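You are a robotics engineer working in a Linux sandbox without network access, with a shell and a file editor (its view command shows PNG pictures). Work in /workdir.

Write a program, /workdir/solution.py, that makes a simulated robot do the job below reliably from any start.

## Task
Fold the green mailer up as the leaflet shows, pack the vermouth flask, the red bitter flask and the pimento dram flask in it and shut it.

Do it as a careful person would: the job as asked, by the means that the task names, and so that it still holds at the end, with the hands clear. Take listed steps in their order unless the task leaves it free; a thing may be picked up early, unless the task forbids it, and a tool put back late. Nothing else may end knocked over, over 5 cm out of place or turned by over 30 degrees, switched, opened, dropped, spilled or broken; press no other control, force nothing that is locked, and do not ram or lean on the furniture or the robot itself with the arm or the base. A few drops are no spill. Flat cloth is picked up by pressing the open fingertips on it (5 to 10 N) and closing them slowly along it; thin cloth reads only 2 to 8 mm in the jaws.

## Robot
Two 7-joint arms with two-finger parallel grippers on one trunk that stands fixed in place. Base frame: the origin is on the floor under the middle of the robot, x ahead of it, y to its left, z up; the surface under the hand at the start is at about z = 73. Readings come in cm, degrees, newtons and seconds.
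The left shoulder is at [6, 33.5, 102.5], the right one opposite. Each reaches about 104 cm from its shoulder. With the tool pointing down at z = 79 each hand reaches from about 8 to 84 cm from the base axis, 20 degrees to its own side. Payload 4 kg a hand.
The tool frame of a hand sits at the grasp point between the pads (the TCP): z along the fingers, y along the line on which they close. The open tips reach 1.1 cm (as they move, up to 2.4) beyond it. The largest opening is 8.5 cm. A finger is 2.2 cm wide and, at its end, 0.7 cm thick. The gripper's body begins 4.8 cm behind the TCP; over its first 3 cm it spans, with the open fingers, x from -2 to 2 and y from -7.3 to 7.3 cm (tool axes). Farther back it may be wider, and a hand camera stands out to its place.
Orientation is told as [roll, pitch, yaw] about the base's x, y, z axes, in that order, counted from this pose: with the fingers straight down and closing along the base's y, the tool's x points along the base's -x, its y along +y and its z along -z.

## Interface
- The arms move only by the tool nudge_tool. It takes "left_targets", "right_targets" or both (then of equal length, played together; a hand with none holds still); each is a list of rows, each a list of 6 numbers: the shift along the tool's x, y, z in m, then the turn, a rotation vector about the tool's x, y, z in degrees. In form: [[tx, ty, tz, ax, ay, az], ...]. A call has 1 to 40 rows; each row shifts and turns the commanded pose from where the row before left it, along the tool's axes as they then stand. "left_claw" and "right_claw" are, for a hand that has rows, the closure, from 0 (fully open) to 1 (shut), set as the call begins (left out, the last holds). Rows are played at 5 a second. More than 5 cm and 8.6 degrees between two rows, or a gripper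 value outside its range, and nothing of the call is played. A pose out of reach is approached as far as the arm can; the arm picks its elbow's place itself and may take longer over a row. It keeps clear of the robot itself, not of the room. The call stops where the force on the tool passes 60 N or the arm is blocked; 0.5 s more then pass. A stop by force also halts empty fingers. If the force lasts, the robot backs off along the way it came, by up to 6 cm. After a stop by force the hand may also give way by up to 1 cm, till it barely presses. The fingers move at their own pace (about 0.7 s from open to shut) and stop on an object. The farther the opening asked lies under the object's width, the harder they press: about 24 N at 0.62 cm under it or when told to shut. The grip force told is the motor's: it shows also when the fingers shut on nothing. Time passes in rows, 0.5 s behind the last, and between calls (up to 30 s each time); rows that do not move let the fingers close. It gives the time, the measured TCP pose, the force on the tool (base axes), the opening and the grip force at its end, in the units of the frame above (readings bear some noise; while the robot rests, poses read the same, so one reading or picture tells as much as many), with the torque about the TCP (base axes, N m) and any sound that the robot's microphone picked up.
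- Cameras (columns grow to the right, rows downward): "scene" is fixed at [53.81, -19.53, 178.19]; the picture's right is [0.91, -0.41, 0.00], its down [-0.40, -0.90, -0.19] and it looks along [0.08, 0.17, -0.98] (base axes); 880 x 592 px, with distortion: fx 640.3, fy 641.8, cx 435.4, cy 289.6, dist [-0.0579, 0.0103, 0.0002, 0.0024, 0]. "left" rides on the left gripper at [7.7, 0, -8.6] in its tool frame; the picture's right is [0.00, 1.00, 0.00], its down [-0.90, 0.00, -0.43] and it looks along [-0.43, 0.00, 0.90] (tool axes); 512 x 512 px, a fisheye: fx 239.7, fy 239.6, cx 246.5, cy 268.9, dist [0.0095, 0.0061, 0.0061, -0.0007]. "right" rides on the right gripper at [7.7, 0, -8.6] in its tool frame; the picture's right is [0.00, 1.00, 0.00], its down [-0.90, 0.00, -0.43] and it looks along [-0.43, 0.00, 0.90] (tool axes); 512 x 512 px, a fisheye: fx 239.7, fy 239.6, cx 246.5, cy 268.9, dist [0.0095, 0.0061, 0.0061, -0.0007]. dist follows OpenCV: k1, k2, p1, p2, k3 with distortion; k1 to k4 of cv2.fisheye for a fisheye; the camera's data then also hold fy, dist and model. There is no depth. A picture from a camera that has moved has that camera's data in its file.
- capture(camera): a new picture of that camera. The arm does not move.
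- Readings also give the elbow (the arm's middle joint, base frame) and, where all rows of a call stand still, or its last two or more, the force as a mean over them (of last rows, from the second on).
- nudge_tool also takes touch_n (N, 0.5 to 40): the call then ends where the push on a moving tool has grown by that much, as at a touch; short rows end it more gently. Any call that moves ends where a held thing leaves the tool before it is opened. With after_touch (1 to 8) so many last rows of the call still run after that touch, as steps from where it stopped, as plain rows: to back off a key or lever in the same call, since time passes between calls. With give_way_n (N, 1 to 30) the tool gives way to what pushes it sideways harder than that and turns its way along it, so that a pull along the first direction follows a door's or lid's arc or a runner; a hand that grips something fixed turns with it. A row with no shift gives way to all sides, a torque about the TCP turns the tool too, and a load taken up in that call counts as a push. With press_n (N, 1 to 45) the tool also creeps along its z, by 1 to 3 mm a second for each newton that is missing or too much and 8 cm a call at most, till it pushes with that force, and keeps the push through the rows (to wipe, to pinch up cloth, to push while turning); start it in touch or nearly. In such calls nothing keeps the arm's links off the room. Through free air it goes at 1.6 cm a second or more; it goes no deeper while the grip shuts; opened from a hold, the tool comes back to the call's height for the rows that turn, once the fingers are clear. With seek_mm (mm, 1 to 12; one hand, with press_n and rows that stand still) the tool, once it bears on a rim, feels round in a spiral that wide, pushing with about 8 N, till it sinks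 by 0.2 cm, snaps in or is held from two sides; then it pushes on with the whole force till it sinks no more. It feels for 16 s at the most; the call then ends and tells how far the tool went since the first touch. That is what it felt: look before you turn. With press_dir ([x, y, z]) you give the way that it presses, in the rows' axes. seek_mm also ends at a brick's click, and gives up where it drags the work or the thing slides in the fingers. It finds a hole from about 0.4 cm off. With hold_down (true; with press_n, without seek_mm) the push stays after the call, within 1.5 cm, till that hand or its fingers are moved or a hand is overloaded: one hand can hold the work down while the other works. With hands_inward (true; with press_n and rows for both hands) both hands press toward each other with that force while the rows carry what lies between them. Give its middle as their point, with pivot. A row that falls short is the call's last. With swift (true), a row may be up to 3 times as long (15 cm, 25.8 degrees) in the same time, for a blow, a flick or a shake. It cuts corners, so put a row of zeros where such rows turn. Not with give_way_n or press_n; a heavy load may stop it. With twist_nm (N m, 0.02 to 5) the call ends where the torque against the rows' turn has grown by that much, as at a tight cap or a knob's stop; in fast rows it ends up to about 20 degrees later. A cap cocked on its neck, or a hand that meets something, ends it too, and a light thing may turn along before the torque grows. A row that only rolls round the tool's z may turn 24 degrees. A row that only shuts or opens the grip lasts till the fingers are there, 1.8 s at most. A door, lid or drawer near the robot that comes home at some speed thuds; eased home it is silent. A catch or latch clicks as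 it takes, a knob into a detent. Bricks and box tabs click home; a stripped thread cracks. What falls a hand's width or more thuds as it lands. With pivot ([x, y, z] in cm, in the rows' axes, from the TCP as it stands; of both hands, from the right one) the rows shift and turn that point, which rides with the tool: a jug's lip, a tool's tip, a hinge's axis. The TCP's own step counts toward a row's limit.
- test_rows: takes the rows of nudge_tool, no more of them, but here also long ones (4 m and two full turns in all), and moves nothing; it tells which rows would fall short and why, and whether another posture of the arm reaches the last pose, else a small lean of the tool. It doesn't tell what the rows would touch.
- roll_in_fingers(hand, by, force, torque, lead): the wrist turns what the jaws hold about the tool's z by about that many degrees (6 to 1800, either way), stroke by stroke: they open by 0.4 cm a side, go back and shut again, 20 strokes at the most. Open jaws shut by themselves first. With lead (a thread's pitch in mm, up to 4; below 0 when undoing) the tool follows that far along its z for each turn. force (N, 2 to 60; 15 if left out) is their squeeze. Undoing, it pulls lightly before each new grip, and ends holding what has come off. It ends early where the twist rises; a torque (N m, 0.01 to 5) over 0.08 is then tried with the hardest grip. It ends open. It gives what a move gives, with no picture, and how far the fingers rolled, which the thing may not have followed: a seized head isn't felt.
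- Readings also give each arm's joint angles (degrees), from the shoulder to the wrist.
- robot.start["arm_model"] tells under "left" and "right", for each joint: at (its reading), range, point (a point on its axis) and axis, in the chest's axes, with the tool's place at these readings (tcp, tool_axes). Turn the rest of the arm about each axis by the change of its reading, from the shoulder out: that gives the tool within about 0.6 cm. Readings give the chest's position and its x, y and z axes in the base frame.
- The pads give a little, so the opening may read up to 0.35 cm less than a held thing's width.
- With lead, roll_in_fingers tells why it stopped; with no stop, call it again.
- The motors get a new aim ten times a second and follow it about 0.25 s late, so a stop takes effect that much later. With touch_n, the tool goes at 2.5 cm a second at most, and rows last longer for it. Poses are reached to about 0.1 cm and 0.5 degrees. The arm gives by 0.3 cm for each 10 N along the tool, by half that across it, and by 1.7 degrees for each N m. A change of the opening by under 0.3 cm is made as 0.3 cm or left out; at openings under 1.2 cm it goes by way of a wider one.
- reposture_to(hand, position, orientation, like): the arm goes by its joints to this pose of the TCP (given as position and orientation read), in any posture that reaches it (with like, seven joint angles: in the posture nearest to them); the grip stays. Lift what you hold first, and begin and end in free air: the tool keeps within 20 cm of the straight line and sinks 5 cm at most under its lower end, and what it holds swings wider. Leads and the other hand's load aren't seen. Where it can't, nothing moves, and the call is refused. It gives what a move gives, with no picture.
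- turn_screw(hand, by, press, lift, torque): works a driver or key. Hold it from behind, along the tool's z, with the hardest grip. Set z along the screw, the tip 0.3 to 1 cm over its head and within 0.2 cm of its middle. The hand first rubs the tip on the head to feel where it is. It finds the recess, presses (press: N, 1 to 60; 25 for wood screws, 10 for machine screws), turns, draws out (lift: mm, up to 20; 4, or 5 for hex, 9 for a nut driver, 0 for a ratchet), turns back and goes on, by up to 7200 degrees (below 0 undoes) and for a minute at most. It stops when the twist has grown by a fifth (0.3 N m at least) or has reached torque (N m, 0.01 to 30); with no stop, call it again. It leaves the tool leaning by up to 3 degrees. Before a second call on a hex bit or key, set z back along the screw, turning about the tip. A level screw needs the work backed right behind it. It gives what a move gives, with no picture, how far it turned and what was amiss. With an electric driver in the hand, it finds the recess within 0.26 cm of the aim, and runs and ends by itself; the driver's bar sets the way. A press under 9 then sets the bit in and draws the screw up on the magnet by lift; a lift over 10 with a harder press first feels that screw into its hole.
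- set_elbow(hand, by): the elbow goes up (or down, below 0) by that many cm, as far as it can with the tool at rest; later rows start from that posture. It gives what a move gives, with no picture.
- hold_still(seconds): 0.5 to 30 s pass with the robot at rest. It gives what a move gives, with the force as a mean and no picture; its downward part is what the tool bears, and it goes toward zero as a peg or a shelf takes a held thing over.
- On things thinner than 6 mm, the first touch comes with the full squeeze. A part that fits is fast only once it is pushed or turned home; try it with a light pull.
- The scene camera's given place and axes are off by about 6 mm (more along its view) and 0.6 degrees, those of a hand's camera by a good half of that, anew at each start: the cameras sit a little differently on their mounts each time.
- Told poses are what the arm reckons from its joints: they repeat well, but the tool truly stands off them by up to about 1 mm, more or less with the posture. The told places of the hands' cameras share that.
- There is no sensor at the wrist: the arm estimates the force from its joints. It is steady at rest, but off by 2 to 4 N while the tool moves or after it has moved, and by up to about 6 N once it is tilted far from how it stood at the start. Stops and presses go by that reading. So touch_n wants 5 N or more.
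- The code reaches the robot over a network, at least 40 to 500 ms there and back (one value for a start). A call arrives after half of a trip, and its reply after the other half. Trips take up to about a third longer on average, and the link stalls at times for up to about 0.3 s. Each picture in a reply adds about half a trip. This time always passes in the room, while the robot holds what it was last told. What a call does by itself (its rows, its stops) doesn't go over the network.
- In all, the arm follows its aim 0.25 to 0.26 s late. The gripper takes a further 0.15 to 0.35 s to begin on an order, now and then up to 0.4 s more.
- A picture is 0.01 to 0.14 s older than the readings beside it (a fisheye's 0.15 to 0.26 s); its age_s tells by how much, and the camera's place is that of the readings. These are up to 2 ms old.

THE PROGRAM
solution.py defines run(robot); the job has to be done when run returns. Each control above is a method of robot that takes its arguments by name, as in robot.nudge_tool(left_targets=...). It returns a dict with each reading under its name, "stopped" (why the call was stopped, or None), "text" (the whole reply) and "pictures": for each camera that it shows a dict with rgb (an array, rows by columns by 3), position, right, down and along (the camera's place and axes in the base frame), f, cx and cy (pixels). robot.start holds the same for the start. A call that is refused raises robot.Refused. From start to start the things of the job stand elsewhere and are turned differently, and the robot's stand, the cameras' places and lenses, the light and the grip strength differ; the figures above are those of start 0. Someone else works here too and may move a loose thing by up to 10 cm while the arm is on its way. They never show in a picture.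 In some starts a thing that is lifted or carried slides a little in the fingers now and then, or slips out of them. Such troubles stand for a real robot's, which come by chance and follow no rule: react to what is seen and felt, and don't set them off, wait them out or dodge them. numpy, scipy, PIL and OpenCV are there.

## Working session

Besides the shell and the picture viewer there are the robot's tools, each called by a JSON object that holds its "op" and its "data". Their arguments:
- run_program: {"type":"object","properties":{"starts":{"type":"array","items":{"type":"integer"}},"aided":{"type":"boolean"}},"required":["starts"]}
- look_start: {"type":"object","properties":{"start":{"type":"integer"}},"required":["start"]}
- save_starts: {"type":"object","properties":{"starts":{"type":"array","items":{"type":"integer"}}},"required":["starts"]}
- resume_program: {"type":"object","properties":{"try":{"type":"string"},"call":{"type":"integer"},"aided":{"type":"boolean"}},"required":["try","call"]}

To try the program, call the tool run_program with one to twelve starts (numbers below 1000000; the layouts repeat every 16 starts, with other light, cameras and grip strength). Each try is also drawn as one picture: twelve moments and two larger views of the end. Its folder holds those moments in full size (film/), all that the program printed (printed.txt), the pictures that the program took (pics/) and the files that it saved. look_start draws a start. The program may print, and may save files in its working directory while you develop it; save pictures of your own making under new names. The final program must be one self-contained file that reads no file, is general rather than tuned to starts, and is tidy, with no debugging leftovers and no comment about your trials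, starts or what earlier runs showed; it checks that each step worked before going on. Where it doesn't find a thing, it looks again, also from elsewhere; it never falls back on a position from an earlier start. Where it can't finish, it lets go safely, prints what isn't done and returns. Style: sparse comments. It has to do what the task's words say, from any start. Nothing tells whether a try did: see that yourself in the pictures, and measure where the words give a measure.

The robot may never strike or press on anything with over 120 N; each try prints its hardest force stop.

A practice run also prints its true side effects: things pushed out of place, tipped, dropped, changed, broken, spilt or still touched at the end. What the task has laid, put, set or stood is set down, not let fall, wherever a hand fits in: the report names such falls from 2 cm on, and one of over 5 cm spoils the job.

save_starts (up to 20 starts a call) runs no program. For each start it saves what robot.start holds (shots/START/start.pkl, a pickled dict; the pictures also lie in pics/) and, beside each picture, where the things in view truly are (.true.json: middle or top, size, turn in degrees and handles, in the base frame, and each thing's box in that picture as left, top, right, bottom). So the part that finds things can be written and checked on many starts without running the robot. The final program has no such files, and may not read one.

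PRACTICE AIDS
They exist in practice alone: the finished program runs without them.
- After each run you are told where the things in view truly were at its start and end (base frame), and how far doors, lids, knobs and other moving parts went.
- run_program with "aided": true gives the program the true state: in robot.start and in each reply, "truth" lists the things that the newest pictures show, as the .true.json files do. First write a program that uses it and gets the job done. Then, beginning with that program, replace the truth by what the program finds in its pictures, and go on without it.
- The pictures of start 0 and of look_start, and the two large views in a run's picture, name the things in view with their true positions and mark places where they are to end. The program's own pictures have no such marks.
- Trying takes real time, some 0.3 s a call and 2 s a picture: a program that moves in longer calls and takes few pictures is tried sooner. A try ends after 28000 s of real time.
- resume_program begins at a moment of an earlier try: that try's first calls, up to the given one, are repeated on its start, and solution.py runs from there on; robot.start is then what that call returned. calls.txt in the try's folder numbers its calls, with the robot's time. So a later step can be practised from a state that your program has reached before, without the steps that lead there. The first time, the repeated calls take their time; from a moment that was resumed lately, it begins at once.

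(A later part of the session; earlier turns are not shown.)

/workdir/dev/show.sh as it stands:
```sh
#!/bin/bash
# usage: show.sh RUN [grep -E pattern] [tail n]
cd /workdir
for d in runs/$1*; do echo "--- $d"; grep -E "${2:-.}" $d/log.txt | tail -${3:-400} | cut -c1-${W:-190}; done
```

{"op": "run_program", "data": {"starts": [0,1,4,5], "aided": true}}

```text
start 0: the program ran to its end; ended at 358 s after 257 calls; force stops 0; side effects: none; picture: runs/032_start0/film.png
truly, at the start (base frame, cm): green mailer middle [53.8, 22.7, 73.1], turned -71.0 degrees; vermouth flask middle [59.7, -15.2, 74.1], turned 76.0 degrees; green mailer inside top [54.1, 22.8, 73.3], turned -71.0 degrees; red bitter flask middle [53.7, -26.9, 74.1], turned 41.0 degrees; pimento dram flask middle [73.1, -22.5, 74.1], turned 26.0 degrees; green mailer front wall middle [45.6, 19.9, 73.1], turned to 0.0 degrees (shut 90.0, open 0.0); green mailer left front ear middle [41.8, 31.4, 73.1], turned to -0.0 degrees (shut 90.0, open 0.0); green mailer back wall middle [62.0, 25.5, 73.1], turned to -0.0 degrees (shut 90.0, open 0.0); green mailer left outer wall middle [49.7, 34.6, 73.1], turned to -0.0 degrees (shut 90.0, open 0.0); green mailer right front ear middle [49.6, 8.5, 73.1], turned to -0.0 degrees (shut 90.0, open 0.0); green mailer right outer wall middle [57.8, 10.8, 73.1], turned to -0.0 degrees (shut 90.0, open 0.0); green mailer left wall top middle [48.7, 37.5, 73.1], turned to 0.0 degrees (shut 90.0, open 0.0); green mailer right wall top middle [58.8, 7.8, 73.1], turned to 0.0 degrees (shut 90.0, open 0.0); green mailer right inner wall middle [59.8, 5.0, 73.1], turned to 0.0 degrees (shut 90.0, open 0.0); green mailer left back ear middle [57.9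, 36.9, 73.1], turned to 0.0 degrees (shut 90.0, open 0.0); green mailer right back ear middle [65.7, 14.0, 73.1], turned to 0.0 degrees (shut 90.0, open 0.0)
truly, at the end (base frame, cm): green mailer middle [54.8, 11.4, 73.1], turned -78.0 degrees; vermouth flask middle [65.3, -30.6, 74.1], turned -90.0 degrees; green mailer inside top [55.1, 11.5, 73.3], turned -78.0 degrees; red bitter flask middle [53.7, -26.9, 74.1], turned 41.0 degrees; pimento dram flask middle [70.8, -23.5, 74.1], turned -90.0 degrees; green mailer left inner wall middle [50.8, 29.7, 73.2], turned to -0.0 degrees (shut 90.0, open 0.0); green mailer left wall top middle [51.5, 26.7, 73.2], turned to 0.0 degrees (shut 90.0, open 0.0); green mailer left outer wall middle [52.1, 23.7, 73.2], turned to 0.5 degrees (shut 90.0, open 0.0); green mailer right inner wall middle [58.7, -6.9, 73.2], turned to -0.0 degrees (shut 90.0, open 0.0); green mailer left back ear middle [60.4, 25.0, 73.9], turned to 0.0 degrees (shut 90.0, open 0.0); green mailer right wall top middle [58.1, -3.9, 73.2], turned to -0.0 degrees (shut 90.0, open 0.0); green mailer right front ear middle [49.0, -2.2, 73.2], turned to 0.1 degrees (shut 90.0, open 0.0); green mailer right outer wall middle [57.4, -0.9, 73.2], turned to 0.5 degrees (shut 90.0, open 0.0); green mailer left front ear middle [43.9, 21.4, 73.2], turned to 0.1 degrees (shut 90.0, open 0.0); green mailer left lid wing middle [69.0, 25.4, 76.2], turned to 0.1 degrees (shut 90.0, open 0.0); green mailer right back ear middle [65.5, 1.4, 73.9], turned to 0.3 degrees (shut 90.0, open 0.0)
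truly, parts that move: green mailer front wall turns from 90 (shut) to 0 (open) degrees: 0 at the start, 0 to 7.1 on the way, 1.2 at the end; green mailer left front ear turns from 90 (shut) to 0 (open) degrees: -0 at the start, -0 to 0.1 on the way, 0.1 at the end; green mailer back wall turns from 90 (shut) to 0 (open) degrees: -0 at the start, -0 to 47.5 on the way, 15.8 at the end; green mailer left outer wall turns from 90 (shut) to 0 (open) degrees: -0 at the start, -0 to 3.7 on the way, 0.5 at the end; green mailer right front ear turns from 90 (shut) to 0 (open) degrees: -0 at the start, -0 to 0.1 on the way, 0.1 at the end; green mailer right outer wall turns from 90 (shut) to 0 (open) degrees: -0 at the start, -0 to 4.1 on the way, 0.5 at the end; green mailer left wall top turns from 90 (shut) to 0 (open) degrees: 0 at the start, 0 to 0 on the way, 0 at the end; green mailer right wall top turns from 90 (shut) to 0 (open) degrees: 0 at the start, 0 to 0 on the way, -0 at the end

start 1: the program ran to its end; ended at 167 s after 98 calls; force stops 0; side effects: none; picture: runs/032_start1/film.png
truly, at the start (base frame, cm): green mailer middle [42.6, 16.0, 73.1], turned -94.0 degrees; vermouth flask middle [31.9, -9.3, 74.1], turned 152.0 degrees; green mailer inside top [43.0, 16.0, 73.3], turned -94.0 degrees; red bitter flask middle [57.6, -3.6, 74.1], turned 110.0 degrees; pimento dram flask middle [56.7, -16.8, 74.1], turned 165.0 degrees; green mailer right inner wall middle [41.4, -2.7, 73.1], turned to 0.0 degrees (shut 90.0, open 0.0); green mailer right wall top middle [41.6, 0.4, 73.1], turned to 0.0 degrees (shut 90.0, open 0.0); green mailer right back ear middle [50.3, 3.4, 73.1], turned to 0.0 degrees (shut 90.0, open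 0.0); green mailer right lid wing middle [59.1, 4.2, 73.1], turned to 0.0 degrees (shut 90.0, open 0.0); green mailer right outer wall middle [41.8, 3.5, 73.1], turned to -0.0 degrees (shut 90.0, open 0.0); green mailer left outer wall middle [43.4, 28.6, 73.1], turned to -0.0 degrees (shut 90.0, open 0.0); green mailer left wall top middle [43.5, 31.7, 73.1], turned to 0.0 degrees (shut 90.0, open 0.0); green mailer left back ear middle [51.8, 27.6, 73.1], turned to 0.0 degrees (shut 90.0, open 0.0); green mailer left inner wall middle [43.7, 34.7, 73.1], turned to 0.0 degrees (shut 90.0, open 0.0); green mailer left front ear middle [34.8, 28.6, 73.1], turned to -0.0 degrees (shut 90.0, open 0.0); green mailer back wall middle [51.2, 15.5, 73.1], turned to -0.0 degrees (shut 90.0, open 0.0)
truly, at the end (base frame, cm): green mailer middle [42.9, 15.5, 75.0], turned -93.0 degrees; vermouth flask middle [33.9, -20.6, 74.1], turned -90.0 degrees; green mailer inside top [43.4, 15.5, 75.0], turned -93.0 degrees; red bitter flask middle [66.9, -11.6, 74.1], turned -90.0 degrees; pimento dram flask middle [56.5, -20.5, 74.1], turned -90.0 degrees; green mailer left front ear middle [35.4, 28.0, 77.7], turned to 0.0 degrees (shut 90.0, open 0.0); green mailer left inner wall middle [43.8, 34.2, 75.2], turned to -0.0 degrees (shut 90.0, open 0.0); green mailer right inner wall middle [42.2, -3.2, 75.2], turned to -0.0 degrees (shut 90.0, open 0.0); green mailer left wall top middle [43.7, 31.2, 75.1], turned to -0.0 degrees (shut 90.0, open 0.0); green mailer right front ear middle [34.3, 3.8, 77.7], turned to 0.0 degrees (shut 90.0, open 0.0); green mailer right wall top middle [42.3, -0.1, 75.1], turned to -0.0 degrees (shut 90.0, open 0.0); green mailer left outer wall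 middle [43.5, 28.1, 75.1], turned to 1.2 degrees (shut 90.0, open 0.0); green mailer right outer wall middle [42.4, 2.9, 75.1], turned to 1.3 degrees (shut 90.0, open 0.0); green mailer left back ear middle [51.7, 27.2, 73.2], turned to 0.0 degrees (shut 90.0, open 0.0); green mailer right back ear middle [50.6, 3.1, 73.2], turned to 0.2 degrees (shut 90.0, open 0.0); green mailer front wall middle [34.8, 15.9, 77.8], turned to 1.3 degrees (shut 90.0, open 0.0)
truly, parts that move: green mailer right inner wall turns from 90 (shut) to 0 (open) degrees: 0 at the start, 0 to 0 on the way, -0 at the end; green mailer right wall top turns from 90 (shut) to 0 (open) degrees: 0 at the start, 0 to 0 on the way, -0 at the end; green mailer right back ear turns from 90 (shut) to 0 (open) degrees: 0 at the start, -0.2 to 0.2 on the way, 0.2 at the end; green mailer right lid wing turns from 90 (shut) to 0 (open) degrees: 0 at the start, 0 to 0.2 on the way, 0.2 at the end; green mailer right outer wall turns from 90 (shut) to 0 (open) degrees: -0 at the start, -0 to 3.5 on the way, 1.3 at the end; green mailer left outer wall turns from 90 (shut) to 0 (open) degrees: -0 at the start, -0 to 2.3 on the way, 1.2 at the end; green mailer left wall top turns from 90 (shut) to 0 (open) degrees: 0 at the start, 0 to 0 on the way, -0 at the end; green mailer left back ear turns from 90 (shut) to 0 (open) degrees: 0 at the start, 0 to 0 on the way, 0 at the end

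start 4: the program ran to its end; ended at 94 s after 56 calls; force stops 0; side effects: none; picture: runs/032_start4/film.png
truly, at the start (base frame, cm): green mailer middle [45.1, 28.2, 73.2], turned 21.0 degrees; vermouth flask middle [47.0, -16.5, 74.1], turned 95.0 degrees; green mailer inside top [45.0, 28.6, 73.3], turned 21.0 degrees; red bitter flask middle [35.9, -0.2, 74.1], turned -81.0 degrees; pimento dram flask middle [52.6, -2.8, 74.1], turned -92.0 degrees; green mailer right back ear middle [53.4, 40.5, 73.2], turned to -0.0 degrees (shut 90.0, open 0.0); green mailer right lid wing middle [49.0, 48.2, 73.1], turned to 0.0 degrees (shut 90.0, open 0.0); green mailer right wall top middle [59.8, 33.8, 73.2], turned to -0.0 degrees (shut 90.0, open 0.0); green mailer right outer wall middle [56.9, 32.7, 73.2], turned to 0.0 degrees (shut 90.0, open 0.0); green mailer right inner wall middle [62.6, 34.9, 73.2], turned to 0.0 degrees (shut 90.0, open 0.0); green mailer back wall middle [42.1, 36.3, 73.2], turned to -0.1 degrees (shut 90.0, open 0.0); green mailer lid middle [39.0, 44.2, 73.1], turned to 0.0 degrees (shut 90.0, open 0.0); green mailer right front ear middle [59.5, 24.6, 73.2], turned to -0.0 degrees (shut 90.0, open 0.0); leaflet middle [78.6, 26.6, 86.3], turned -93.0 degrees; green mailer left front ear middle [36.9, 15.9, 73.2], turned to -0.0 degrees (shut 90.0, open 0.0); green mailer tuck flap middle [36.1, 51.8, 73.2], turned to -0.0 degrees (shut 90.0, open 0.0)
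truly, at the end (base frame, cm): green mailer middle [40.8, 21.9, 73.2], turned 16.0 degrees; vermouth flask middle [47.4, -20.0, 74.1], turned -90.0 degrees; green mailer inside top [40.7, 22.3, 73.3], turned 16.0 degrees; red bitter flask middle [33.5, -20.0, 74.1], turned -90.0 degrees; pimento dram flask middle [61.7, -12.5, 74.1], turned -90.0 degrees; green mailer lid middle [36.2, 38.4, 73.1], turned to 0.0 degrees (shut 90.0, open 0.0); green mailer back wall middle [38.5, 30.3, 73.2], turned to -0.0 degrees (shut 90.0, open 0.0); green mailer tuck flap middle [34.0, 46.2, 73.2], turned to 0.0 degrees (shut 90.0, open 0.0); green mailer right lid wing middle [46.4, 41.5, 73.2], turned to 0.0 degrees (shut 90.0, open 0.0); green mailer left lid wing middle [25.8, 35.6, 73.2], turned to 0.0 degrees (shut 90.0, open 0.0); green mailer right back ear middle [50.1, 33.4, 73.2], turned to 0.1 degrees (shut 90.0, open 0.0); green mailer left back ear middle [26.9, 26.8, 73.2], turned to 0.1 degrees (shut 90.0, open 0.0); green mailer left front ear middle [31.5, 10.4, 73.2], turned to 0.2 degrees (shut 90.0, open 0.0); green mailer right outer wall middle [53.0, 25.3, 73.2], turned to 0.1 degrees (shut 90.0, open 0.0); green mailer left outer wall middle [28.7, 18.5, 73.2], turned to 0.1 degrees (shut 90.0, open 0.0); green mailer front wall middle [43.2, 13.6, 73.1], turned to 0.0 degrees (shut 90.0, open 0.0)
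truly, parts that move: green mailer right back ear turns from 90 (shut) to 0 (open) degrees: -0 at the start, -0 to 0.1 on the way, 0.1 at the end; green mailer right lid wing turns from 90 (shut) to 0 (open) degrees: 0 at the start, 0 to 0 on the way, 0 at the end; green mailer right wall top turns from 90 (shut) to 0 (open) degrees: -0 at the start, -0 to -0 on the way, -0 at the end; green mailer right outer wall turns from 90 (shut) to 0 (open) degrees: 0 at the start, 0 to 0.1 on the way, 0.1 at the end; green mailer right inner wall turns from 90 (shut) to 0 (open) degrees: 0 at the start, 0 to 0 on the way, 0 at the end; green mailer back wall turns from 90 (shut) to 0 (open) degrees: -0.1 at the start, -0.1 to 0 on the way, -0 at the end; green mailer lid turns from 90 (shut) to 0 (open) degrees: 0 at the start, 0 to 0 on the way, 0 at the end; green mailer right front ear turns from 90 (shut) to 0 (open) degrees: -0 at the start, -0 to 0.1 on the way, 0.1 at the end

start 5: the program ran to its end; ended at 192 s after 100 calls; force stops 0; side effects: none; picture: runs/032_start5/film.png
truly, at the start (base frame, cm): green mailer middle [31.8, 4.0, 73.2], turned -91.0 degrees; vermouth flask middle [27.8, -17.6, 74.4], turned 39.0 degrees; green mailer inside top [32.2, 3.9, 73.3], turned -91.0 degrees; red bitter flask middle [41.3, -31.2, 74.1], turned 80.0 degrees; pimento dram flask middle [47.4, -20.8, 74.1], turned 16.0 degrees; green mailer lid middle [48.9, 3.7, 73.2], turned to 0.0 degrees (shut 90.0, open 0.0); green mailer left lid wing middle [49.2, 14.4, 73.2], turned to 0.0 degrees (shut 90.0, open 0.0); green mailer back wall middle [40.5, 3.8, 73.2], turned to -0.0 degrees (shut 90.0, open 0.0); green mailer left back ear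 middle [40.5, 15.9, 73.2], turned to 0.0 degrees (shut 90.0, open 0.0); green mailer tuck flap middle [57.1, 3.5, 73.1], turned to 0.0 degrees (shut 90.0, open 0.0); green mailer right lid wing middle [48.9, -7.0, 73.2], turned to 0.0 degrees (shut 90.0, open 0.0); green mailer left outer wall middle [32.0, 16.6, 73.2], turned to -0.0 degrees (shut 90.0, open 0.0); green mailer right inner wall middle [31.5, -14.8, 73.2], turned to -0.0 degrees (shut 90.0, open 0.0); green mailer left wall top middle [32.0, 19.6, 73.2], turned to -0.0 degrees (shut 90.0, open 0.0); green mailer right back ear middle [40.1, -8.3, 73.2], turned to -0.0 degrees (shut 90.0, open 0.0); green mailer left inner wall middle [32.1, 22.7, 73.2], turned to -0.0 degrees (shut 90.0, open 0.0)
truly, at the end (base frame, cm): green mailer middle [41.6, 13.9, 74.9], turned -92.0 degrees; vermouth flask middle [33.5, -22.1, 74.1], turned -90.0 degrees; green mailer inside top [42.0, 13.8, 74.9], turned -92.0 degrees; red bitter flask middle [41.3, -31.2, 74.1], turned 80.0 degrees; pimento dram flask middle [47.4, -20.8, 74.1], turned 16.0 degrees; green mailer right inner wall middle [41.0, -4.9, 75.0], turned to -0.0 degrees (shut 90.0, open 0.0); green mailer right front ear middle [33.1, 2.0, 77.4], turned to 0.1 degrees (shut 90.0, open 0.0); green mailer left inner wall middle [42.2, 32.6, 75.0], turned to -0.0 degrees (shut 90.0, open 0.0); green mailer right wall top middle [41.1, -1.8, 75.0], turned to -0.0 degrees (shut 90.0, open 0.0); green mailer left front ear middle [33.8, 26.2, 77.4], turned to 0.1 degrees (shut 90.0, open 0.0); green mailer left wall top middle [42.1, 29.5, 75.0], turned to -0.0 degrees (shut 90.0, open 0.0); green mailer right outer wall middle [41.2, 1.3, 74.9], turned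 to 1.0 degrees (shut 90.0, open 0.0); green mailer left outer wall middle [42.0, 26.4, 74.9], turned to 1.0 degrees (shut 90.0, open 0.0); green mailer right back ear middle [49.5, 1.5, 73.2], turned to 0.3 degrees (shut 90.0, open 0.0); green mailer left back ear middle [50.2, 25.7, 73.2], turned to 0.0 degrees (shut 90.0, open 0.0); green mailer front wall middle [33.3, 14.1, 77.5], turned to 1.3 degrees (shut 90.0, open 0.0)
truly, parts that move: green mailer lid turns from 90 (shut) to 0 (open) degrees: 0 at the start, 0 to 0.3 on the way, 0.2 at the end; green mailer left lid wing turns from 90 (shut) to 0 (open) degrees: 0 at the start, 0 to 0.1 on the way, 0.1 at the end; green mailer back wall turns from 90 (shut) to 0 (open) degrees: -0 at the start, -0 to 47.7 on the way, 16.7 at the end; green mailer left back ear turns from 90 (shut) to 0 (open) degrees: 0 at the start, -0.1 to 0.1 on the way, 0 at the end; green mailer tuck flap turns from 90 (shut) to 0 (open) degrees: 0 at the start, 0 to 0 on the way, 0 at the end; green mailer right lid wing turns from 90 (shut) to 0 (open) degrees: 0 at the start, 0 to 0.2 on the way, 0.2 at the end; green mailer left outer wall turns from 90 (shut) to 0 (open) degrees: -0 at the start, -0 to 3.8 on the way, 1 at the end; green mailer right inner wall turns from 90 (shut) to 0 (open) degrees: -0 at the start, -0 to -0 on the way, -0 at the end
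```

```bash
cd /workdir; dev/show.sh 032_start0; dev/show.sh 032_start4 . 80
```

```text
--- runs/032_start0
==== step 0 from call 0
## survey n=0 t=0 sup 0.00 err -0.02,-0.25,-0.4 
1 rest_upright:676 l -8.2,-0.7,24.4 f-0,-1,0 w8.5 | box(53.8,22.7,73.1 y-71 t0) V(59.7,-15.2,74.1 y76 t0) R(53.7,-26.9,74.1 y41 t0) P(73.1,-22.5,74.1 y26 t0) 
2 rest_upright:677 l -9.3,1.3,22.6 f-1,-1,-2 w8.5 |  
3 rest_upright:676 r 29.7,-13.4,24.4 f1,1,-1 w8.5 |  
4 rest_upright:677 r 31.8,-12.5,22.6 f-1,-1,0 w8.5 |  
5 stand_up:672 r 31.8,-12.5,22.6 f0,2,1 w8.5 |  
6 take:811 r 38.2,-6.1,9.9 f0,-0,1 w6.6 |  
8 take:821 r 37.6,-5.8,5.1 f0,-1,1 w6.6 |  
9 take:822 r 37.6,-5.8,2.9 f-1,0,2 w6.6 |  
10 take:823 r 37.6,-5.9,2.9 f-1,-0,2 w4.0 g24 |  
11 park:860 r 37.6,-5.9,6.1 f-0,1,-1 w4.0 g24 | V(59.8,-15.0,77.3 y75 t0) 
12 park:861 r 53.8,-6.6,6.2 f-0,0,-0 w4.0 g23 | V(65.3,-30.6,77.4 y-90 t0) 
13 set_down:840 r 53.7,-6.6,3.8 f0,-1,-0 w4.0 g24 | V(65.3,-30.6,75.0 y-90 t0) 
14 set_down:841 r 53.7,-6.6,2.9 f-1,-1,-0 w4.0 g24 | V(65.3,-30.6,74.1 y-90 t0) TOUCH
15 set_down:843 r 53.7,-6.6,2.9 f-1,-0,-0 w6.0 |  
16 set_down:844 r 53.7,-6.6,12.9 f1,-0,1 w6.0 |  
17 take:811 r 49.6,3.7,10.0 f1,0,1 w6.6 |  
19 take:821 r 49.2,4.3,5.3 f-0,-0,0 w6.6 |  
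20 take:822 r 49.2,4.2,3.0 f-1,0,0 w6.6 |  
21 take:823 r 49.2,4.3,3.0 f-1,1,0 w4.0 g24 |  
22 park:860 r 49.2,4.2,6.3 f-0,1,0 w4.0 g24 | P(73.4,-22.4,77.4 y25 t0) 
23 park:861 r 48.8,0.9,6.3 f2,0,-0 w4.0 g24 | P(70.9,-23.6,77.4 y-91 t0) 
24 set_down:840 r 48.8,0.9,4.0 f1,0,-1 w4.0 g23 | P(70.8,-23.5,75.0 y-91 t0) 
25 set_down:841 r 48.8,0.9,3.0 f0,-1,1 w4.0 g24 | P(70.8,-23.5,74.1 y-90 t0) TOUCH
26 set_down:843 r 48.8,0.9,3.0 f0,-0,1 w6.0 |  
27 set_down:844 r 48.8,0.9,12.9 f1,-1,1 w6.0 |  
28 stand_up:672 r 48.8,0.9,19.9 f-0,-1,-1 w6.0 |  
29 rest_upright:676 r 29.7,-13.6,24.3 f1,-0,0 w6.0 |  
30 rest_upright:677 r 31.8,-12.5,22.7 f0,-1,0 w6.0 |  
31 stand_up:672 l -9.3,1.3,22.6 f-1,-0,1 w8.5 |  
32 drag:752 l 0.0,-0.8,15.4 f0,0,1 w8.5 |  
## look n=35 t=67 sup 0.98 err 0.02,-0.26,-0.4 
36 drag:754 l -0.0,-0.8,1.8 f-0,0,-0 w8.5 |  
37 drag:755 l 0.0,-0.8,1.3 f-4,-4,22 w8.6 |  
38 drag:758 l 11.6,-4.0,1.3 f-8,-5,22 w8.7 | box(54.8,13.3,73.1 y-76 t0) 
39 drag:760 l -0.0,-0.8,1.4 f-0,-0,3 w8.6 |  
40 drag:761 l -0.2,-0.7,17.3 f-0,-2,1 w8.5 |  
41 rest_upright:676 l -20.0,-3.9,24.5 f-0,0,0 w8.5 |  
42 rest_upright:677 l -21.7,-2.3,22.7 f-0,-0,-1 w8.5 |  
## look n=45 t=79 sup 0.99 err -0.10,-0.20,-0.3 
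46 stand_up:672 l -18.8,1.9,22.6 f-1,0,2 w8.5 |  
47 drag:752 l 0.1,-0.8,15.3 f-0,-1,1 w8.5 |  
## look n=50 t=84 sup 0.98 err 0.00,-0.18,-0.3 
51 drag:754 l -0.1,-0.8,1.9 f-1,-2,2 w8.5 |  
52 drag:755 l 0.0,-0.7,1.3 f-4,-5,23 w8.6 |  
53 drag:758 l 2.3,-1.4,1.3 f-8,-1,20 w8.7 | box(55.1,11.9,73.1 y-78 t0) 
54 drag:760 l -0.1,-0.7,1.4 f-1,0,1 w8.6 |  
55 drag:761 l -0.1,-0.7,17.2 f-0,-0,-0 w8.5 |  
56 rest_upright:676 l -19.9,-4.1,24.5 f-1,-0,-0 w8.5 |  
57 rest_upright:677 l -21.6,-2.5,22.7 f0,-0,0 w8.5 |  
## look n=60 t=96 sup 0.99 err -0.06,-0.20,-0.8 
61 stand_up:672 l -20.3,1.5,22.7 f-0,0,1 w8.5 |  
62 drag:752 l -0.0,-0.8,15.5 f-0,-1,-1 w8.5 |  
## look n=65 t=102 sup 0.98 err 0.00,-0.22,-0.7 
66 drag:754 l 0.0,-0.9,1.9 f-0,-0,1 w8.5 |  
67 drag:755 l 0.1,-0.8,1.3 f-5,-5,23 w8.6 |  
68 drag:758 l 1.0,-1.4,1.3 f-9,-2,23 w8.7 | box(55.1,11.5,73.1 y-78 t0) 
69 drag:760 l -0.1,-0.8,1.4 f-2,-0,5 w8.6 |  
70 drag:761 l -0.1,-0.8,17.1 f0,-2,-0 w8.5 |  
71 rest_upright:676 l -20.0,-4.0,24.5 f0,-0,-1 w8.5 |  
72 rest_upright:677 l -21.7,-2.3,22.6 f-1,-2,-0 w8.5 |  
## look n=75 t=114 sup 0.99 err -0.13,-0.21,-0.0 
76 stand_up:672 l -20.6,1.5,22.6 f-0,-1,-0 w8.5 |  
77 drag:752 l 0.0,-0.8,15.5 f0,-1,-1 w8.5 |  
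## look n=80 t=119 sup 0.98 err -0.05,-0.22,0.0 
81 drag:754 l 0.1,-0.9,1.9 f-2,0,1 w8.5 |  
82 drag:755 l 0.0,-0.8,1.4 f-4,-5,21 w8.6 |  
83 drag:758 l 0.6,-1.4,1.2 f-7,-3,20 w8.7 |  
84 drag:760 l -0.1,-0.8,1.4 f-2,-1,4 w8.6 |  
85 drag:761 l 0.1,-0.8,17.0 f-1,-1,-0 w8.5 | box(55.1,11.1,73.2 y-78 t0) 
86 rest_upright:676 l -20.0,-4.1,24.5 f1,-2,-0 w8.5 |  
87 rest_upright:677 l -21.7,-2.4,22.6 f0,-1,0 w8.5 |  
## look n=90 t=131 sup 0.99 err -0.09,-0.20,-0.2 
92 calibrate:650 l -18.0,4.0,23.1 f-1,-1,0 w0.0 r 18.0,4.0,23.2 f-0,-1,-1 w0.0 |  
95 calibrate:650 l -16.0,-1.9,24.4 f-1,1,-1 w0.0 r 16.0,-1.9,24.5 f0,1,-1 w0.0 |  
98 calibrate:650 l -21.7,-2.4,22.6 f0,-0,-1 w0.0 r 21.7,-2.3,22.7 f-1,0,-1 w0.0 |  
## calibrate n=100 t=146 sup 0.99 err 0.01,0.02,-0.5 
site {'x': np.float64(54.5), 'y': 10, 'yaw': -90}
==== step 1 from call 100
101 stand_up:672 r 21.9,-2.4,22.7 f2,0,-0 w0.0 |  
102 rest_upright:676 r 19.8,-8.7,24.4 f1,-0,1 w0.0 |  
103 rest_upright:677 r 21.7,-7.5,22.8 f-0,-1,-0 w0.0 |  
104 stand_up:672 l -21.5,-2.6,22.6 f0,-1,1 w0.0 |  
105 drag:752 l -0.1,-0.8,15.3 f-1,0,0 w8.5 |  
## look n=108 t=156 sup 0.98 err 0.00,0.01,-0.5 
109 drag:754 l -0.1,-0.7,1.9 f1,-1,-1 w8.5 |  
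110 drag:755 l -0.0,-0.7,1.3 f-4,-4,22 w8.6 |  
111 drag:758 l 0.5,-1.2,1.3 f-7,-2,22 w8.7 |  
112 drag:760 l -0.3,-0.5,1.4 f-1,-1,1 w8.5 |  LEFT
113 drag:760 l -0.2,-0.5,2.2 f-0,-0,-1 w8.5 |  
114 drag:761 l -0.2,-0.5,18.1 f-0,-0,0 w8.5 |  
115 rest_upright:676 l -20.0,-3.9,24.3 f-0,-1,0 w8.5 |  
116 rest_upright:677 l -21.6,-2.3,22.5 f-2,-2,-1 w8.5 |  
## look n=119 t=170 sup 0.99 err 0.01,-0.00,-0.5 
120 stand_up:672 l -20.9,1.3,22.6 f-1,-2,0 w8.5 |  
121 drag:752 l -0.1,-0.8,15.3 f-1,-1,1 w8.5 |  
## look n=124 t=176 sup 0.98 err 0.01,-0.02,-0.5 
125 drag:754 l -0.1,-0.8,1.9 f-0,-1,1 w8.5 |  
126 drag:755 l -0.1,-0.8,1.3 f-4,-6,22 w8.6 |  
127 drag:758 l 0.2,-1.4,1.3 f-7,-3,21 w8.7 |  
128 drag:760 l -0.3,-0.8,1.4 f-3,0,1 w8.5 |  LEFT
129 drag:760 l -0.3,-0.7,2.2 f0,-1,0 w8.5 |  
130 drag:761 l -0.3,-0.7,18.3 f1,-1,0 w8.5 |  
131 rest_upright:676 l -19.9,-4.0,24.5 f-1,-1,1 w8.5 |  
132 rest_upright:677 l -21.6,-2.4,22.7 f-0,-1,-2 w8.5 |  
## look n=135 t=189 sup 0.99 err 0.03,-0.04,-0.5 
136 stand_up:672 l -21.0,1.1,22.8 f0,1,0 w8.5 |  
137 drag:752 l -0.1,-0.8,15.5 f-0,-0,-0 w8.5 |  
## look n=140 t=194 sup 0.97 err 0.03,-0.06,-0.5 
141 drag:754 l 0.1,-0.8,1.9 f-0,0,2 w8.5 |  
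142 drag:755 l 0.1,-0.8,1.3 f-5,-4,22 w8.6 |  
143 drag:758 l 0.4,-1.5,1.3 f-7,-3,21 w8.7 |  
144 drag:760 l -0.0,-0.8,1.4 f-2,0,1 w8.5 |  LEFT
145 drag:760 l -0.1,-0.8,2.1 f1,-1,1 w8.5 |  
146 drag:761 l -0.1,-0.8,18.2 f-0,-1,-1 w8.5 |  
147 rest_upright:676 l -20.0,-4.0,24.5 f1,0,-0 w8.5 |  
148 rest_upright:677 l -21.7,-2.4,22.6 f-1,-1,-1 w8.5 |  
## look n=151 t=208 sup 0.99 err 0.03,0.04,-0.5 
152 stand_up:672 l -21.0,1.2,22.6 f-1,-0,0 w8.5 |  
153 drag:752 l -0.1,-0.9,15.3 f-1,-0,-0 w8.5 |  
## look n=156 t=213 sup 0.98 err 0.02,0.01,-0.5 
157 drag:754 l 0.1,-0.7,1.9 f-1,0,2 w8.5 |  
158 drag:755 l 0.1,-0.7,1.4 f-4,-4,22 w8.6 |  
159 drag:758 l 0.4,-1.3,1.3 f-6,-3,23 w8.7 |  
160 drag:760 l -0.1,-0.6,1.4 f-0,-0,2 w8.5 |  LEFT
161 drag:760 l -0.0,-0.6,2.1 f-1,-1,1 w8.5 |  
162 drag:761 l -0.0,-0.6,18.2 f2,-1,0 w8.5 |  
163 rest_upright:676 l -20.0,-4.0,24.5 f0,0,-0 w8.5 |  
164 rest_upright:677 l -21.7,-2.5,22.7 f-1,-2,-2 w8.5 |  
## look n=167 t=227 sup 0.99 err 0.02,-0.01,-0.5 
168 pin:712 l 2.7,8.6,3.4 f-0,-1,0 w0.0 |  
169 pin:713 l 2.6,8.7,2.9 f-9,-13,36 w0.0 |  
## look n=172 t=233 sup 0.98 err -0.00,-0.01,-0.5 
173 to_front:958 r 11.9,-14.1,14.4 f1,1,0 w0.0 |  
174 lift_edge:936 r 4.8,-13.3,4.1 f0,-0,-0 w5.0 | box(55.2,10.7,73.2 y-78 t0) 
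175 lift_edge:937 r 4.9,-12.8,2.1 f-1,-1,2 w5.0 |  
176 lift_edge:952 r 4.9,-6.0,13.8 f1,-3,0 w5.0 | F=7 B=48 lo=4 ro=4 box(57.7,11.1,77.5 y-77 t48) 
177 lift_edge:955 r 5.0,-14.9,5.5 f-0,-0,0 w5.0 | F=1 B=17 box(56.0,10.7,74.9 y-77 t17) 
178 break_back_crease:969 l 2.7,9.2,2.9 f-1,2,19 w0.0 |  
179 from_front:961 r 21.3,-7.6,22.6 f-0,-0,1 w5.0 |  
180 break_back_crease:971 l -21.1,0.9,21.6 f-0,-1,-0 w0.0 | lo=1 ro=1 box(55.2,10.7,73.1 y-77 t0) 
## look n=183 t=261 sup 0.97 err -0.02,-0.05,-0.5 B 16/?
==== step 2 from call 183
184 stand_up:672 l -21.2,1.2,21.7 f-1,0,1 w0.0 |  
185 drag:752 l 0.0,-0.8,15.5 f-1,-0,1 w8.5 |  
## look n=188 t=266 sup 0.98 err -0.01,-0.07,-0.5 
189 drag:754 l 0.0,-0.9,2.0 f-1,0,1 w8.5 |  
190 drag:755 l 0.1,-0.9,1.3 f-7,-5,22 w8.6 |  
191 drag:758 l 0.3,-1.6,1.3 f-5,-2,22 w8.7 |  
192 drag:760 l 0.0,-0.8,1.4 f-1,-0,6 w8.6 |  
193 drag:761 l -0.0,-0.8,17.1 f-2,1,-0 w8.5 |  
194 rest_upright:676 l -20.0,-4.0,24.4 f-0,1,0 w8.5 |  
195 rest_upright:677 l -21.7,-2.4,22.5 f-1,-1,0 w8.5 |  
## look n=198 t=279 sup 0.98 err -0.01,0.01,-0.5 
199 stand_up:672 l -21.2,1.4,22.6 f0,-0,1 w8.5 |  
200 drag:752 l -0.1,-0.8,15.5 f-0,-1,-0 w8.5 |  
## look n=203 t=284 sup 0.97 err -0.01,-0.01,-0.5 
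204 drag:754 l -0.0,-0.9,1.9 f0,-0,1 w8.5 |  
205 drag:755 l 0.0,-0.9,1.4 f-4,-3,21 w8.6 |  
206 drag:758 l 0.1,-1.5,1.3 f-5,-2,23 w8.7 |  
207 drag:760 l -0.1,-0.8,1.4 f-2,1,6 w8.6 |  
208 drag:761 l 0.0,-0.8,17.0 f-0,0,1 w8.5 |  
209 rest_upright:676 l -20.1,-4.0,24.4 f-0,-0,1 w8.5 |  
210 rest_upright:677 l -21.8,-2.4,22.6 f0,-1,-0 w8.5 |  
## look n=213 t=296 sup 0.98 err -0.00,0.00,-0.5 
214 stand_up:672 l -21.3,1.5,22.7 f0,0,0 w8.5 |  
215 drag:752 l -0.2,-0.8,15.5 f0,-1,-0 w8.5 |  
## look n=218 t=302 sup 0.97 err -0.00,-0.02,-0.5 
219 drag:754 l 0.2,-0.8,1.9 f-1,-0,1 w8.5 |  
220 drag:755 l 0.2,-0.8,1.3 f-6,-5,21 w8.6 |  
221 drag:758 l 0.3,-1.5,1.3 f-5,-3,23 w8.7 |  
222 drag:760 l 0.1,-0.8,1.4 f-2,-1,6 w8.6 |  
223 drag:761 l 0.0,-0.8,17.2 f0,0,0 w8.5 |  
224 rest_upright:676 l -20.0,-4.0,24.4 f1,-1,-0 w8.5 |  
225 rest_upright:677 l -21.7,-2.4,22.7 f-2,-1,-0 w8.5 |  
## look n=228 t=314 sup 0.98 err -0.01,-0.02,-0.5 
229 stand_up:672 l -21.2,1.5,22.6 f-0,-1,-1 w8.5 |  
230 drag:752 l -0.0,-0.8,15.4 f-2,0,2 w8.5 |  
## look n=233 t=320 sup 0.97 err -0.01,-0.04,-0.5 
234 drag:754 l -0.0,-0.8,1.9 f-2,0,2 w8.5 |  
235 drag:755 l 0.0,-0.7,1.3 f-4,-4,23 w8.6 |  
236 drag:758 l 0.2,-1.4,1.3 f-5,-1,22 w8.7 |  
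237 drag:760 l -0.1,-0.7,1.3 f-2,-0,6 w8.6 |  
238 drag:761 l -0.0,-0.8,17.0 f-1,-1,1 w8.5 |  
239 rest_upright:676 l -19.9,-4.0,24.5 f-1,0,2 w8.5 |  
240 rest_upright:677 l -21.6,-2.4,22.7 f-1,-0,-1 w8.5 |  
## look n=243 t=332 sup 0.98 err 0.00,-0.04,-0.6 
244 pin:712 l -10.3,-4.3,3.1 f-1,1,-1 w0.0 |  
245 pin:713 l -10.3,-4.4,2.4 f-5,-2,35 w0.0 |  
## look n=248 t=339 sup 0.97 err -0.01,-0.07,-0.5 
249 fold_back_wall:984 r 22.3,16.2,15.5 f0,-1,1 w0.0 |   right hand out of reach, approached as far as the arm can: row 9 (row 9: joint 4 at its end (1 is at the shoulder); short by 0.6 cm a
>> fold the back wall up: the right hand fell short
250 withdraw:688 r 23.8,15.9,17.2 f-1,-1,0 w0.0 |   right hand out of reach, approached as far as the arm can: row 1 (row 1: joint 4 at its end (1 is at the shoulder); short by 1.2 cm and 0.
251 withdraw:692 r 23.8,15.8,19.0 f0,-0,-0 w0.0 |   right hand out of reach, approached as far as the arm can: row 1 (row 1: joint 4 at its end (1 is at the shoulder); short by 2.0 cm and 0.
==== FAILED Failed('the right hand fell short') 
252 withdraw:688 r 25.2,15.4,20.7 f-1,-1,1 w0.0 |   right hand out of reach, approached as far as the arm can: row 1 (row 1: joint 4 at its end (1 is at the shoulder); short by 1.2 cm and 0.
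253 withdraw:692 r 25.1,15.2,22.8 f-1,-1,-0 w0.0 |   right hand out of reach, approached as far as the arm can: row 2 (row 2: joint 4 at its end (1 is at the shoulder); short by 2.2 cm and 1
254 withdraw:693 r 21.1,-7.8,22.7 f-1,0,0 w0.0 |  
255 withdraw:688 l -15.3,-4.3,5.0 f-1,-2,-1 w0.0 | box(54.8,11.4,73.1 y-78 t0) 
256 withdraw:692 l -15.3,-4.3,25.0 f-2,-1,-1 w0.0 |  
257 withdraw:693 l -21.3,1.6,22.5 f1,-1,-1 w0.0 |  
--- runs/032_start4
==== step 0 from call 0
## survey n=0 t=0 sup 0.00 err 0.18,-0.04,0.1 
1 rest_upright:676 l -7.1,10.1,24.4 f1,1,1 w8.5 | box(45.1,28.2,73.2 y21 t0) V(47.0,-16.5,74.1 y95 t0) R(35.9,-0.2,74.1 y-81 t0) P(52.6,-2.8,74.1 y-92 t0) 
2 rest_upright:677 l -5.0,11.1,22.7 f-0,1,1 w8.5 |  
3 rest_upright:676 r -21.6,-27.3,24.5 f1,1,1 w8.5 |  
4 rest_upright:677 r -20.7,-29.4,22.7 f1,0,3 w8.5 |  
5 stand_up:672 r -20.7,-29.4,22.7 f-0,1,-0 w8.5 |  
6 take:811 r -19.4,-23.0,10.0 f0,1,1 w6.6 |  
8 take:821 r -19.3,-23.1,5.2 f0,-1,1 w6.6 |  
9 take:822 r -19.4,-23.1,3.0 f0,1,1 w6.6 |  
10 take:823 r -19.4,-23.1,3.1 f-0,1,0 w4.0 g43 |  
11 park:860 r -19.4,-23.1,6.3 f-0,0,-2 w4.0 g43 | R(35.9,-0.3,77.3 y-80 t0) 
12 park:861 r -28.6,-40.6,6.2 f0,-1,-1 w4.0 g44 | R(33.6,-20.0,77.2 y-90 t0) 
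13 set_down:840 r -28.6,-40.5,3.9 f1,0,-1 w4.0 g44 | R(33.5,-20.0,74.9 y-90 t0) 
14 set_down:841 r -28.7,-40.6,3.0 f0,1,1 w4.0 g44 | R(33.5,-20.0,74.1 y-90 t0) TOUCH
15 set_down:843 r -28.6,-40.6,3.0 f1,1,0 w6.0 |  
16 set_down:844 r -28.6,-40.6,13.0 f-0,-0,-0 w6.0 |  
17 take:811 r -4.6,-31.4,10.0 f0,1,-0 w6.6 |  
19 take:821 r -4.8,-31.3,5.2 f0,0,0 w6.6 |  
20 take:822 r -4.8,-31.4,3.0 f0,0,0 w6.6 |  
21 take:823 r -4.8,-31.4,3.0 f1,1,0 w4.0 g43 |  
22 park:860 r -4.8,-31.3,6.2 f-0,-0,-1 w4.0 g43 | P(52.5,-2.8,77.4 y-92 t0) 
23 park:861 r 0.3,-43.6,6.2 f2,1,-2 w4.0 g43 | P(61.6,-12.4,77.3 y-90 t0) 
24 set_down:840 r 0.3,-43.5,4.0 f0,0,-1 w4.0 g43 | P(61.6,-12.4,75.1 y-90 t0) 
25 set_down:841 r 0.3,-43.6,2.9 f-0,0,0 w4.0 g43 | P(61.7,-12.5,74.1 y-90 t0) TOUCH
26 set_down:843 r 0.3,-43.6,2.9 f0,0,-0 w6.0 |  
27 set_down:844 r 0.2,-43.7,13.0 f0,0,-0 w6.0 |  
28 take:811 r -13.6,-42.8,10.0 f1,1,-0 w6.6 |  
30 take:821 r -14.3,-42.0,5.1 f0,0,-0 w6.6 |  
31 take:822 r -14.3,-42.0,2.9 f0,0,1 w6.6 |  
32 take:823 r -14.3,-42.0,3.0 f-0,0,0 w4.0 g44 |  
33 park:860 r -14.3,-42.1,6.2 f-0,-0,-1 w4.0 g43 | V(47.0,-16.3,77.3 y95 t0) 
34 park:861 r -15.5,-45.6,6.2 f0,0,-0 w4.0 g44 | V(47.3,-20.1,77.0 y-90 t3) 
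35 set_down:840 r -15.5,-45.6,3.8 f1,0,-1 w4.0 g43 | V(47.3,-20.0,74.7 y-90 t3) 
36 set_down:841 r -15.5,-45.6,3.5 f0,-0,0 w4.0 g44 |  TOUCH
37 set_down:843 r -15.5,-45.6,3.5 f1,0,-0 w6.0 | V(47.4,-20.0,74.1 y-90 t0) 
38 set_down:844 r -15.6,-45.6,13.4 f1,0,-0 w6.0 |  
39 stand_up:672 r -15.6,-45.6,20.0 f1,-0,0 w6.0 |  
40 rest_upright:676 r -21.7,-27.2,24.3 f1,-0,0 w6.0 |  
41 rest_upright:677 r -20.8,-29.4,22.5 f1,1,1 w6.0 |  
42 stand_up:672 l -5.0,11.1,22.7 f-1,1,0 w8.5 |  
43 drag:752 l 0.0,-0.8,15.4 f0,3,2 w8.5 |  
## look n=46 t=77 sup 0.98 err 0.15,-0.03,0.2 
47 drag:754 l 0.0,-0.7,1.8 f1,2,2 w8.5 |  
48 drag:755 l 0.1,-0.8,1.3 f-2,3,22 w8.6 |  
49 drag:758 l -11.1,-9.6,0.1 f3,6,18 w8.8 | box(40.9,21.9,73.1 y16 t0) 
50 drag:760 l 0.2,-0.8,0.7 f-2,-2,4 w8.8 |  
51 drag:761 l 0.1,-0.8,16.5 f0,1,0 w8.5 |  
52 rest_upright:676 l -20.0,-3.9,24.4 f-2,-2,-1 w8.5 |  
53 rest_upright:677 l -21.7,-2.2,22.7 f1,-0,1 w8.5 |  
## look n=56 t=93 sup 0.25 err -1.80,-6.90,-106.0 
==== FAILED Failed('the mailer is not seen as expected') 
```

```bash
cd /workdir; W=330 dev/show.sh 032_start1 . 32; W=330 dev/show.sh 032_start5 . 14; dev/show.sh 032_start5 "drag:758|##|site"
```

```text
--- runs/032_start1
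54 rest_upright:677 l -21.7,-2.5,22.8 f-2,2,-3 w8.5 |  
## look n=57 t=98 sup 0.98 err -0.16,-0.14,-0.4 
58 stand_up:672 l -20.8,-3.5,22.8 f0,2,-2 w8.5 |  
59 drag:752 l 0.1,-0.8,15.3 f1,0,-2 w8.5 |  
## look n=62 t=103 sup 0.98 err -0.13,-0.18,-0.3 
63 drag:754 l 0.1,-0.8,1.8 f-3,2,2 w8.5 |  
64 drag:755 l 0.1,-0.8,1.3 f-2,-2,22 w8.5 |  
65 drag:758 l 0.5,-0.6,1.3 f-8,-0,16 w8.7 | box(42.6,15.6,73.1 y-93 t0) 
66 drag:760 l 0.1,-0.8,1.6 f-0,3,-0 w8.5 |  
67 drag:761 l 0.1,-0.9,17.6 f-1,2,-0 w8.5 |  
68 rest_upright:676 l -20.1,-4.1,24.4 f2,1,1 w8.5 |  
69 rest_upright:677 l -21.7,-2.6,22.6 f-4,-2,-0 w8.5 |  
## look n=72 t=115 sup 0.98 err -0.24,-0.18,0.1 
74 calibrate:650 l -18.0,3.9,23.2 f-2,1,-1 w0.0 r 18.0,4.0,23.1 f0,-0,0 w0.0 |  
77 calibrate:650 l -16.0,-2.1,24.3 f-1,1,1 w0.0 r 16.0,-2.0,24.3 f-0,0,0 w0.0 |  
80 calibrate:650 l -21.7,-2.5,22.6 f-3,1,-0 w0.0 r 21.7,-2.3,22.6 f-1,1,-0 w0.0 |  
## calibrate n=82 t=131 sup 0.99 err -0.03,-0.04,0.3 
site {'x': np.float64(42.5), 'y': 15, 'yaw': -90}
==== step 1 from call 82
83 pin:712 l 2.7,8.6,3.3 f-2,2,0 w0.0 |  
84 pin:713 l 2.7,8.6,2.8 f-5,-8,35 w0.0 |  
## look n=87 t=138 sup 0.98 err -0.02,-0.10,0.2 
88 to_front:958 r 12.1,-14.1,14.5 f-0,-0,1 w0.0 |  
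89 lift_edge:936 r 4.8,-13.2,4.1 f1,-1,1 w5.0 |  
90 lift_edge:937 r 4.8,-12.7,2.1 f-1,-2,2 w5.0 |  
91 lift_edge:952 r 5.0,-5.9,13.8 f-0,-4,-0 w5.0 | F=6 B=50 ro=3 box(44.9,15.4,77.7 y-93 t50) 
92 lift_edge:955 r 5.0,-14.8,5.5 f0,0,-1 w5.0 | F=1 B=18 box(43.0,15.5,75.0 y-93 t18) 
93 break_back_crease:969 l 2.6,8.8,2.8 f-3,1,12 w0.0 |  
94 from_front:961 r 22.3,-1.4,22.7 f-1,3,-0 w5.0 |  
95 break_back_crease:971 l -21.1,-3.7,22.1 f-2,0,-1 w0.0 |  
## look n=98 t=166 sup 0.52 err -0.32,0.00,0.2 B 0/?
==== FAILED Failed('the mailer is not seen as expected') 
--- runs/032_start5
>> break the back crease: the mailer is not seen as expected
84 withdraw:688 l -0.9,8.6,7.2 f1,1,-0 w0.0 |  
85 withdraw:692 l -1.0,8.7,24.9 f1,-0,-1 w0.0 |  
86 withdraw:693 l -23.2,-2.9,22.5 f2,2,-1 w0.0 |  
## look n=89 t=173 sup 0.59 err -0.36,-0.05,-0.2 B -0/?
90 pin:712 l 2.9,8.5,3.4 f0,1,0 w0.0 |  
91 pin:713 l 2.8,8.4,2.9 f-3,-5,35 w0.0 |  
## look n=94 t=181 sup 0.53 err -0.36,-0.05,-0.2 B -0/17
>> break the back crease: the mailer is not seen as expected
95 withdraw:688 l -0.7,8.5,7.2 f1,2,-2 w0.0 | box(41.5,13.9,74.8 y-92 t16) 
96 withdraw:692 l -0.7,8.4,25.0 f3,2,-0 w0.0 |  
97 withdraw:693 l -22.9,-3.1,22.6 f2,2,-0 w0.0 |  
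## look n=100 t=190 sup 0.60 err -0.38,-0.09,-0.2 B -0/?
==== FAILED Failed('could not break the back crease') 
--- runs/032_start5
## survey n=0 t=0 sup 0.00 err -0.16,0.22,0.3 
## look n=25 t=62 sup 0.98 err -0.04,0.24,0.3 
28 drag:758 l -10.7,8.6,1.0 f1,-9,18 w8.8 | box(40.3,12.2,73.1 y-94 t0) 
## look n=36 t=79 sup 0.99 err -0.07,0.28,0.1 
## look n=41 t=85 sup 0.98 err -0.02,0.26,0.1 
44 drag:758 l -2.0,-0.3,1.3 f5,-7,21 w8.7 | box(41.1,13.6,73.1 y-93 t0) 
## look n=52 t=100 sup 0.99 err -0.04,0.39,0.2 
## calibrate n=62 t=118 sup 0.99 err -0.10,-0.05,-0.3 
site {'x': np.float64(41.5), 'y': 15, 'yaw': -90}
## look n=67 t=125 sup 0.98 err -0.10,-0.04,-0.3 
## look n=78 t=155 sup 0.59 err -0.36,-0.07,-0.2 B -0/?
## look n=83 t=163 sup 0.51 err -0.36,-0.07,-0.2 B -0/17
## look n=89 t=173 sup 0.59 err -0.36,-0.05,-0.2 B -0/?
## look n=94 t=181 sup 0.53 err -0.36,-0.05,-0.2 B -0/17
## look n=100 t=190 sup 0.60 err -0.38,-0.09,-0.2 B -0/?
```

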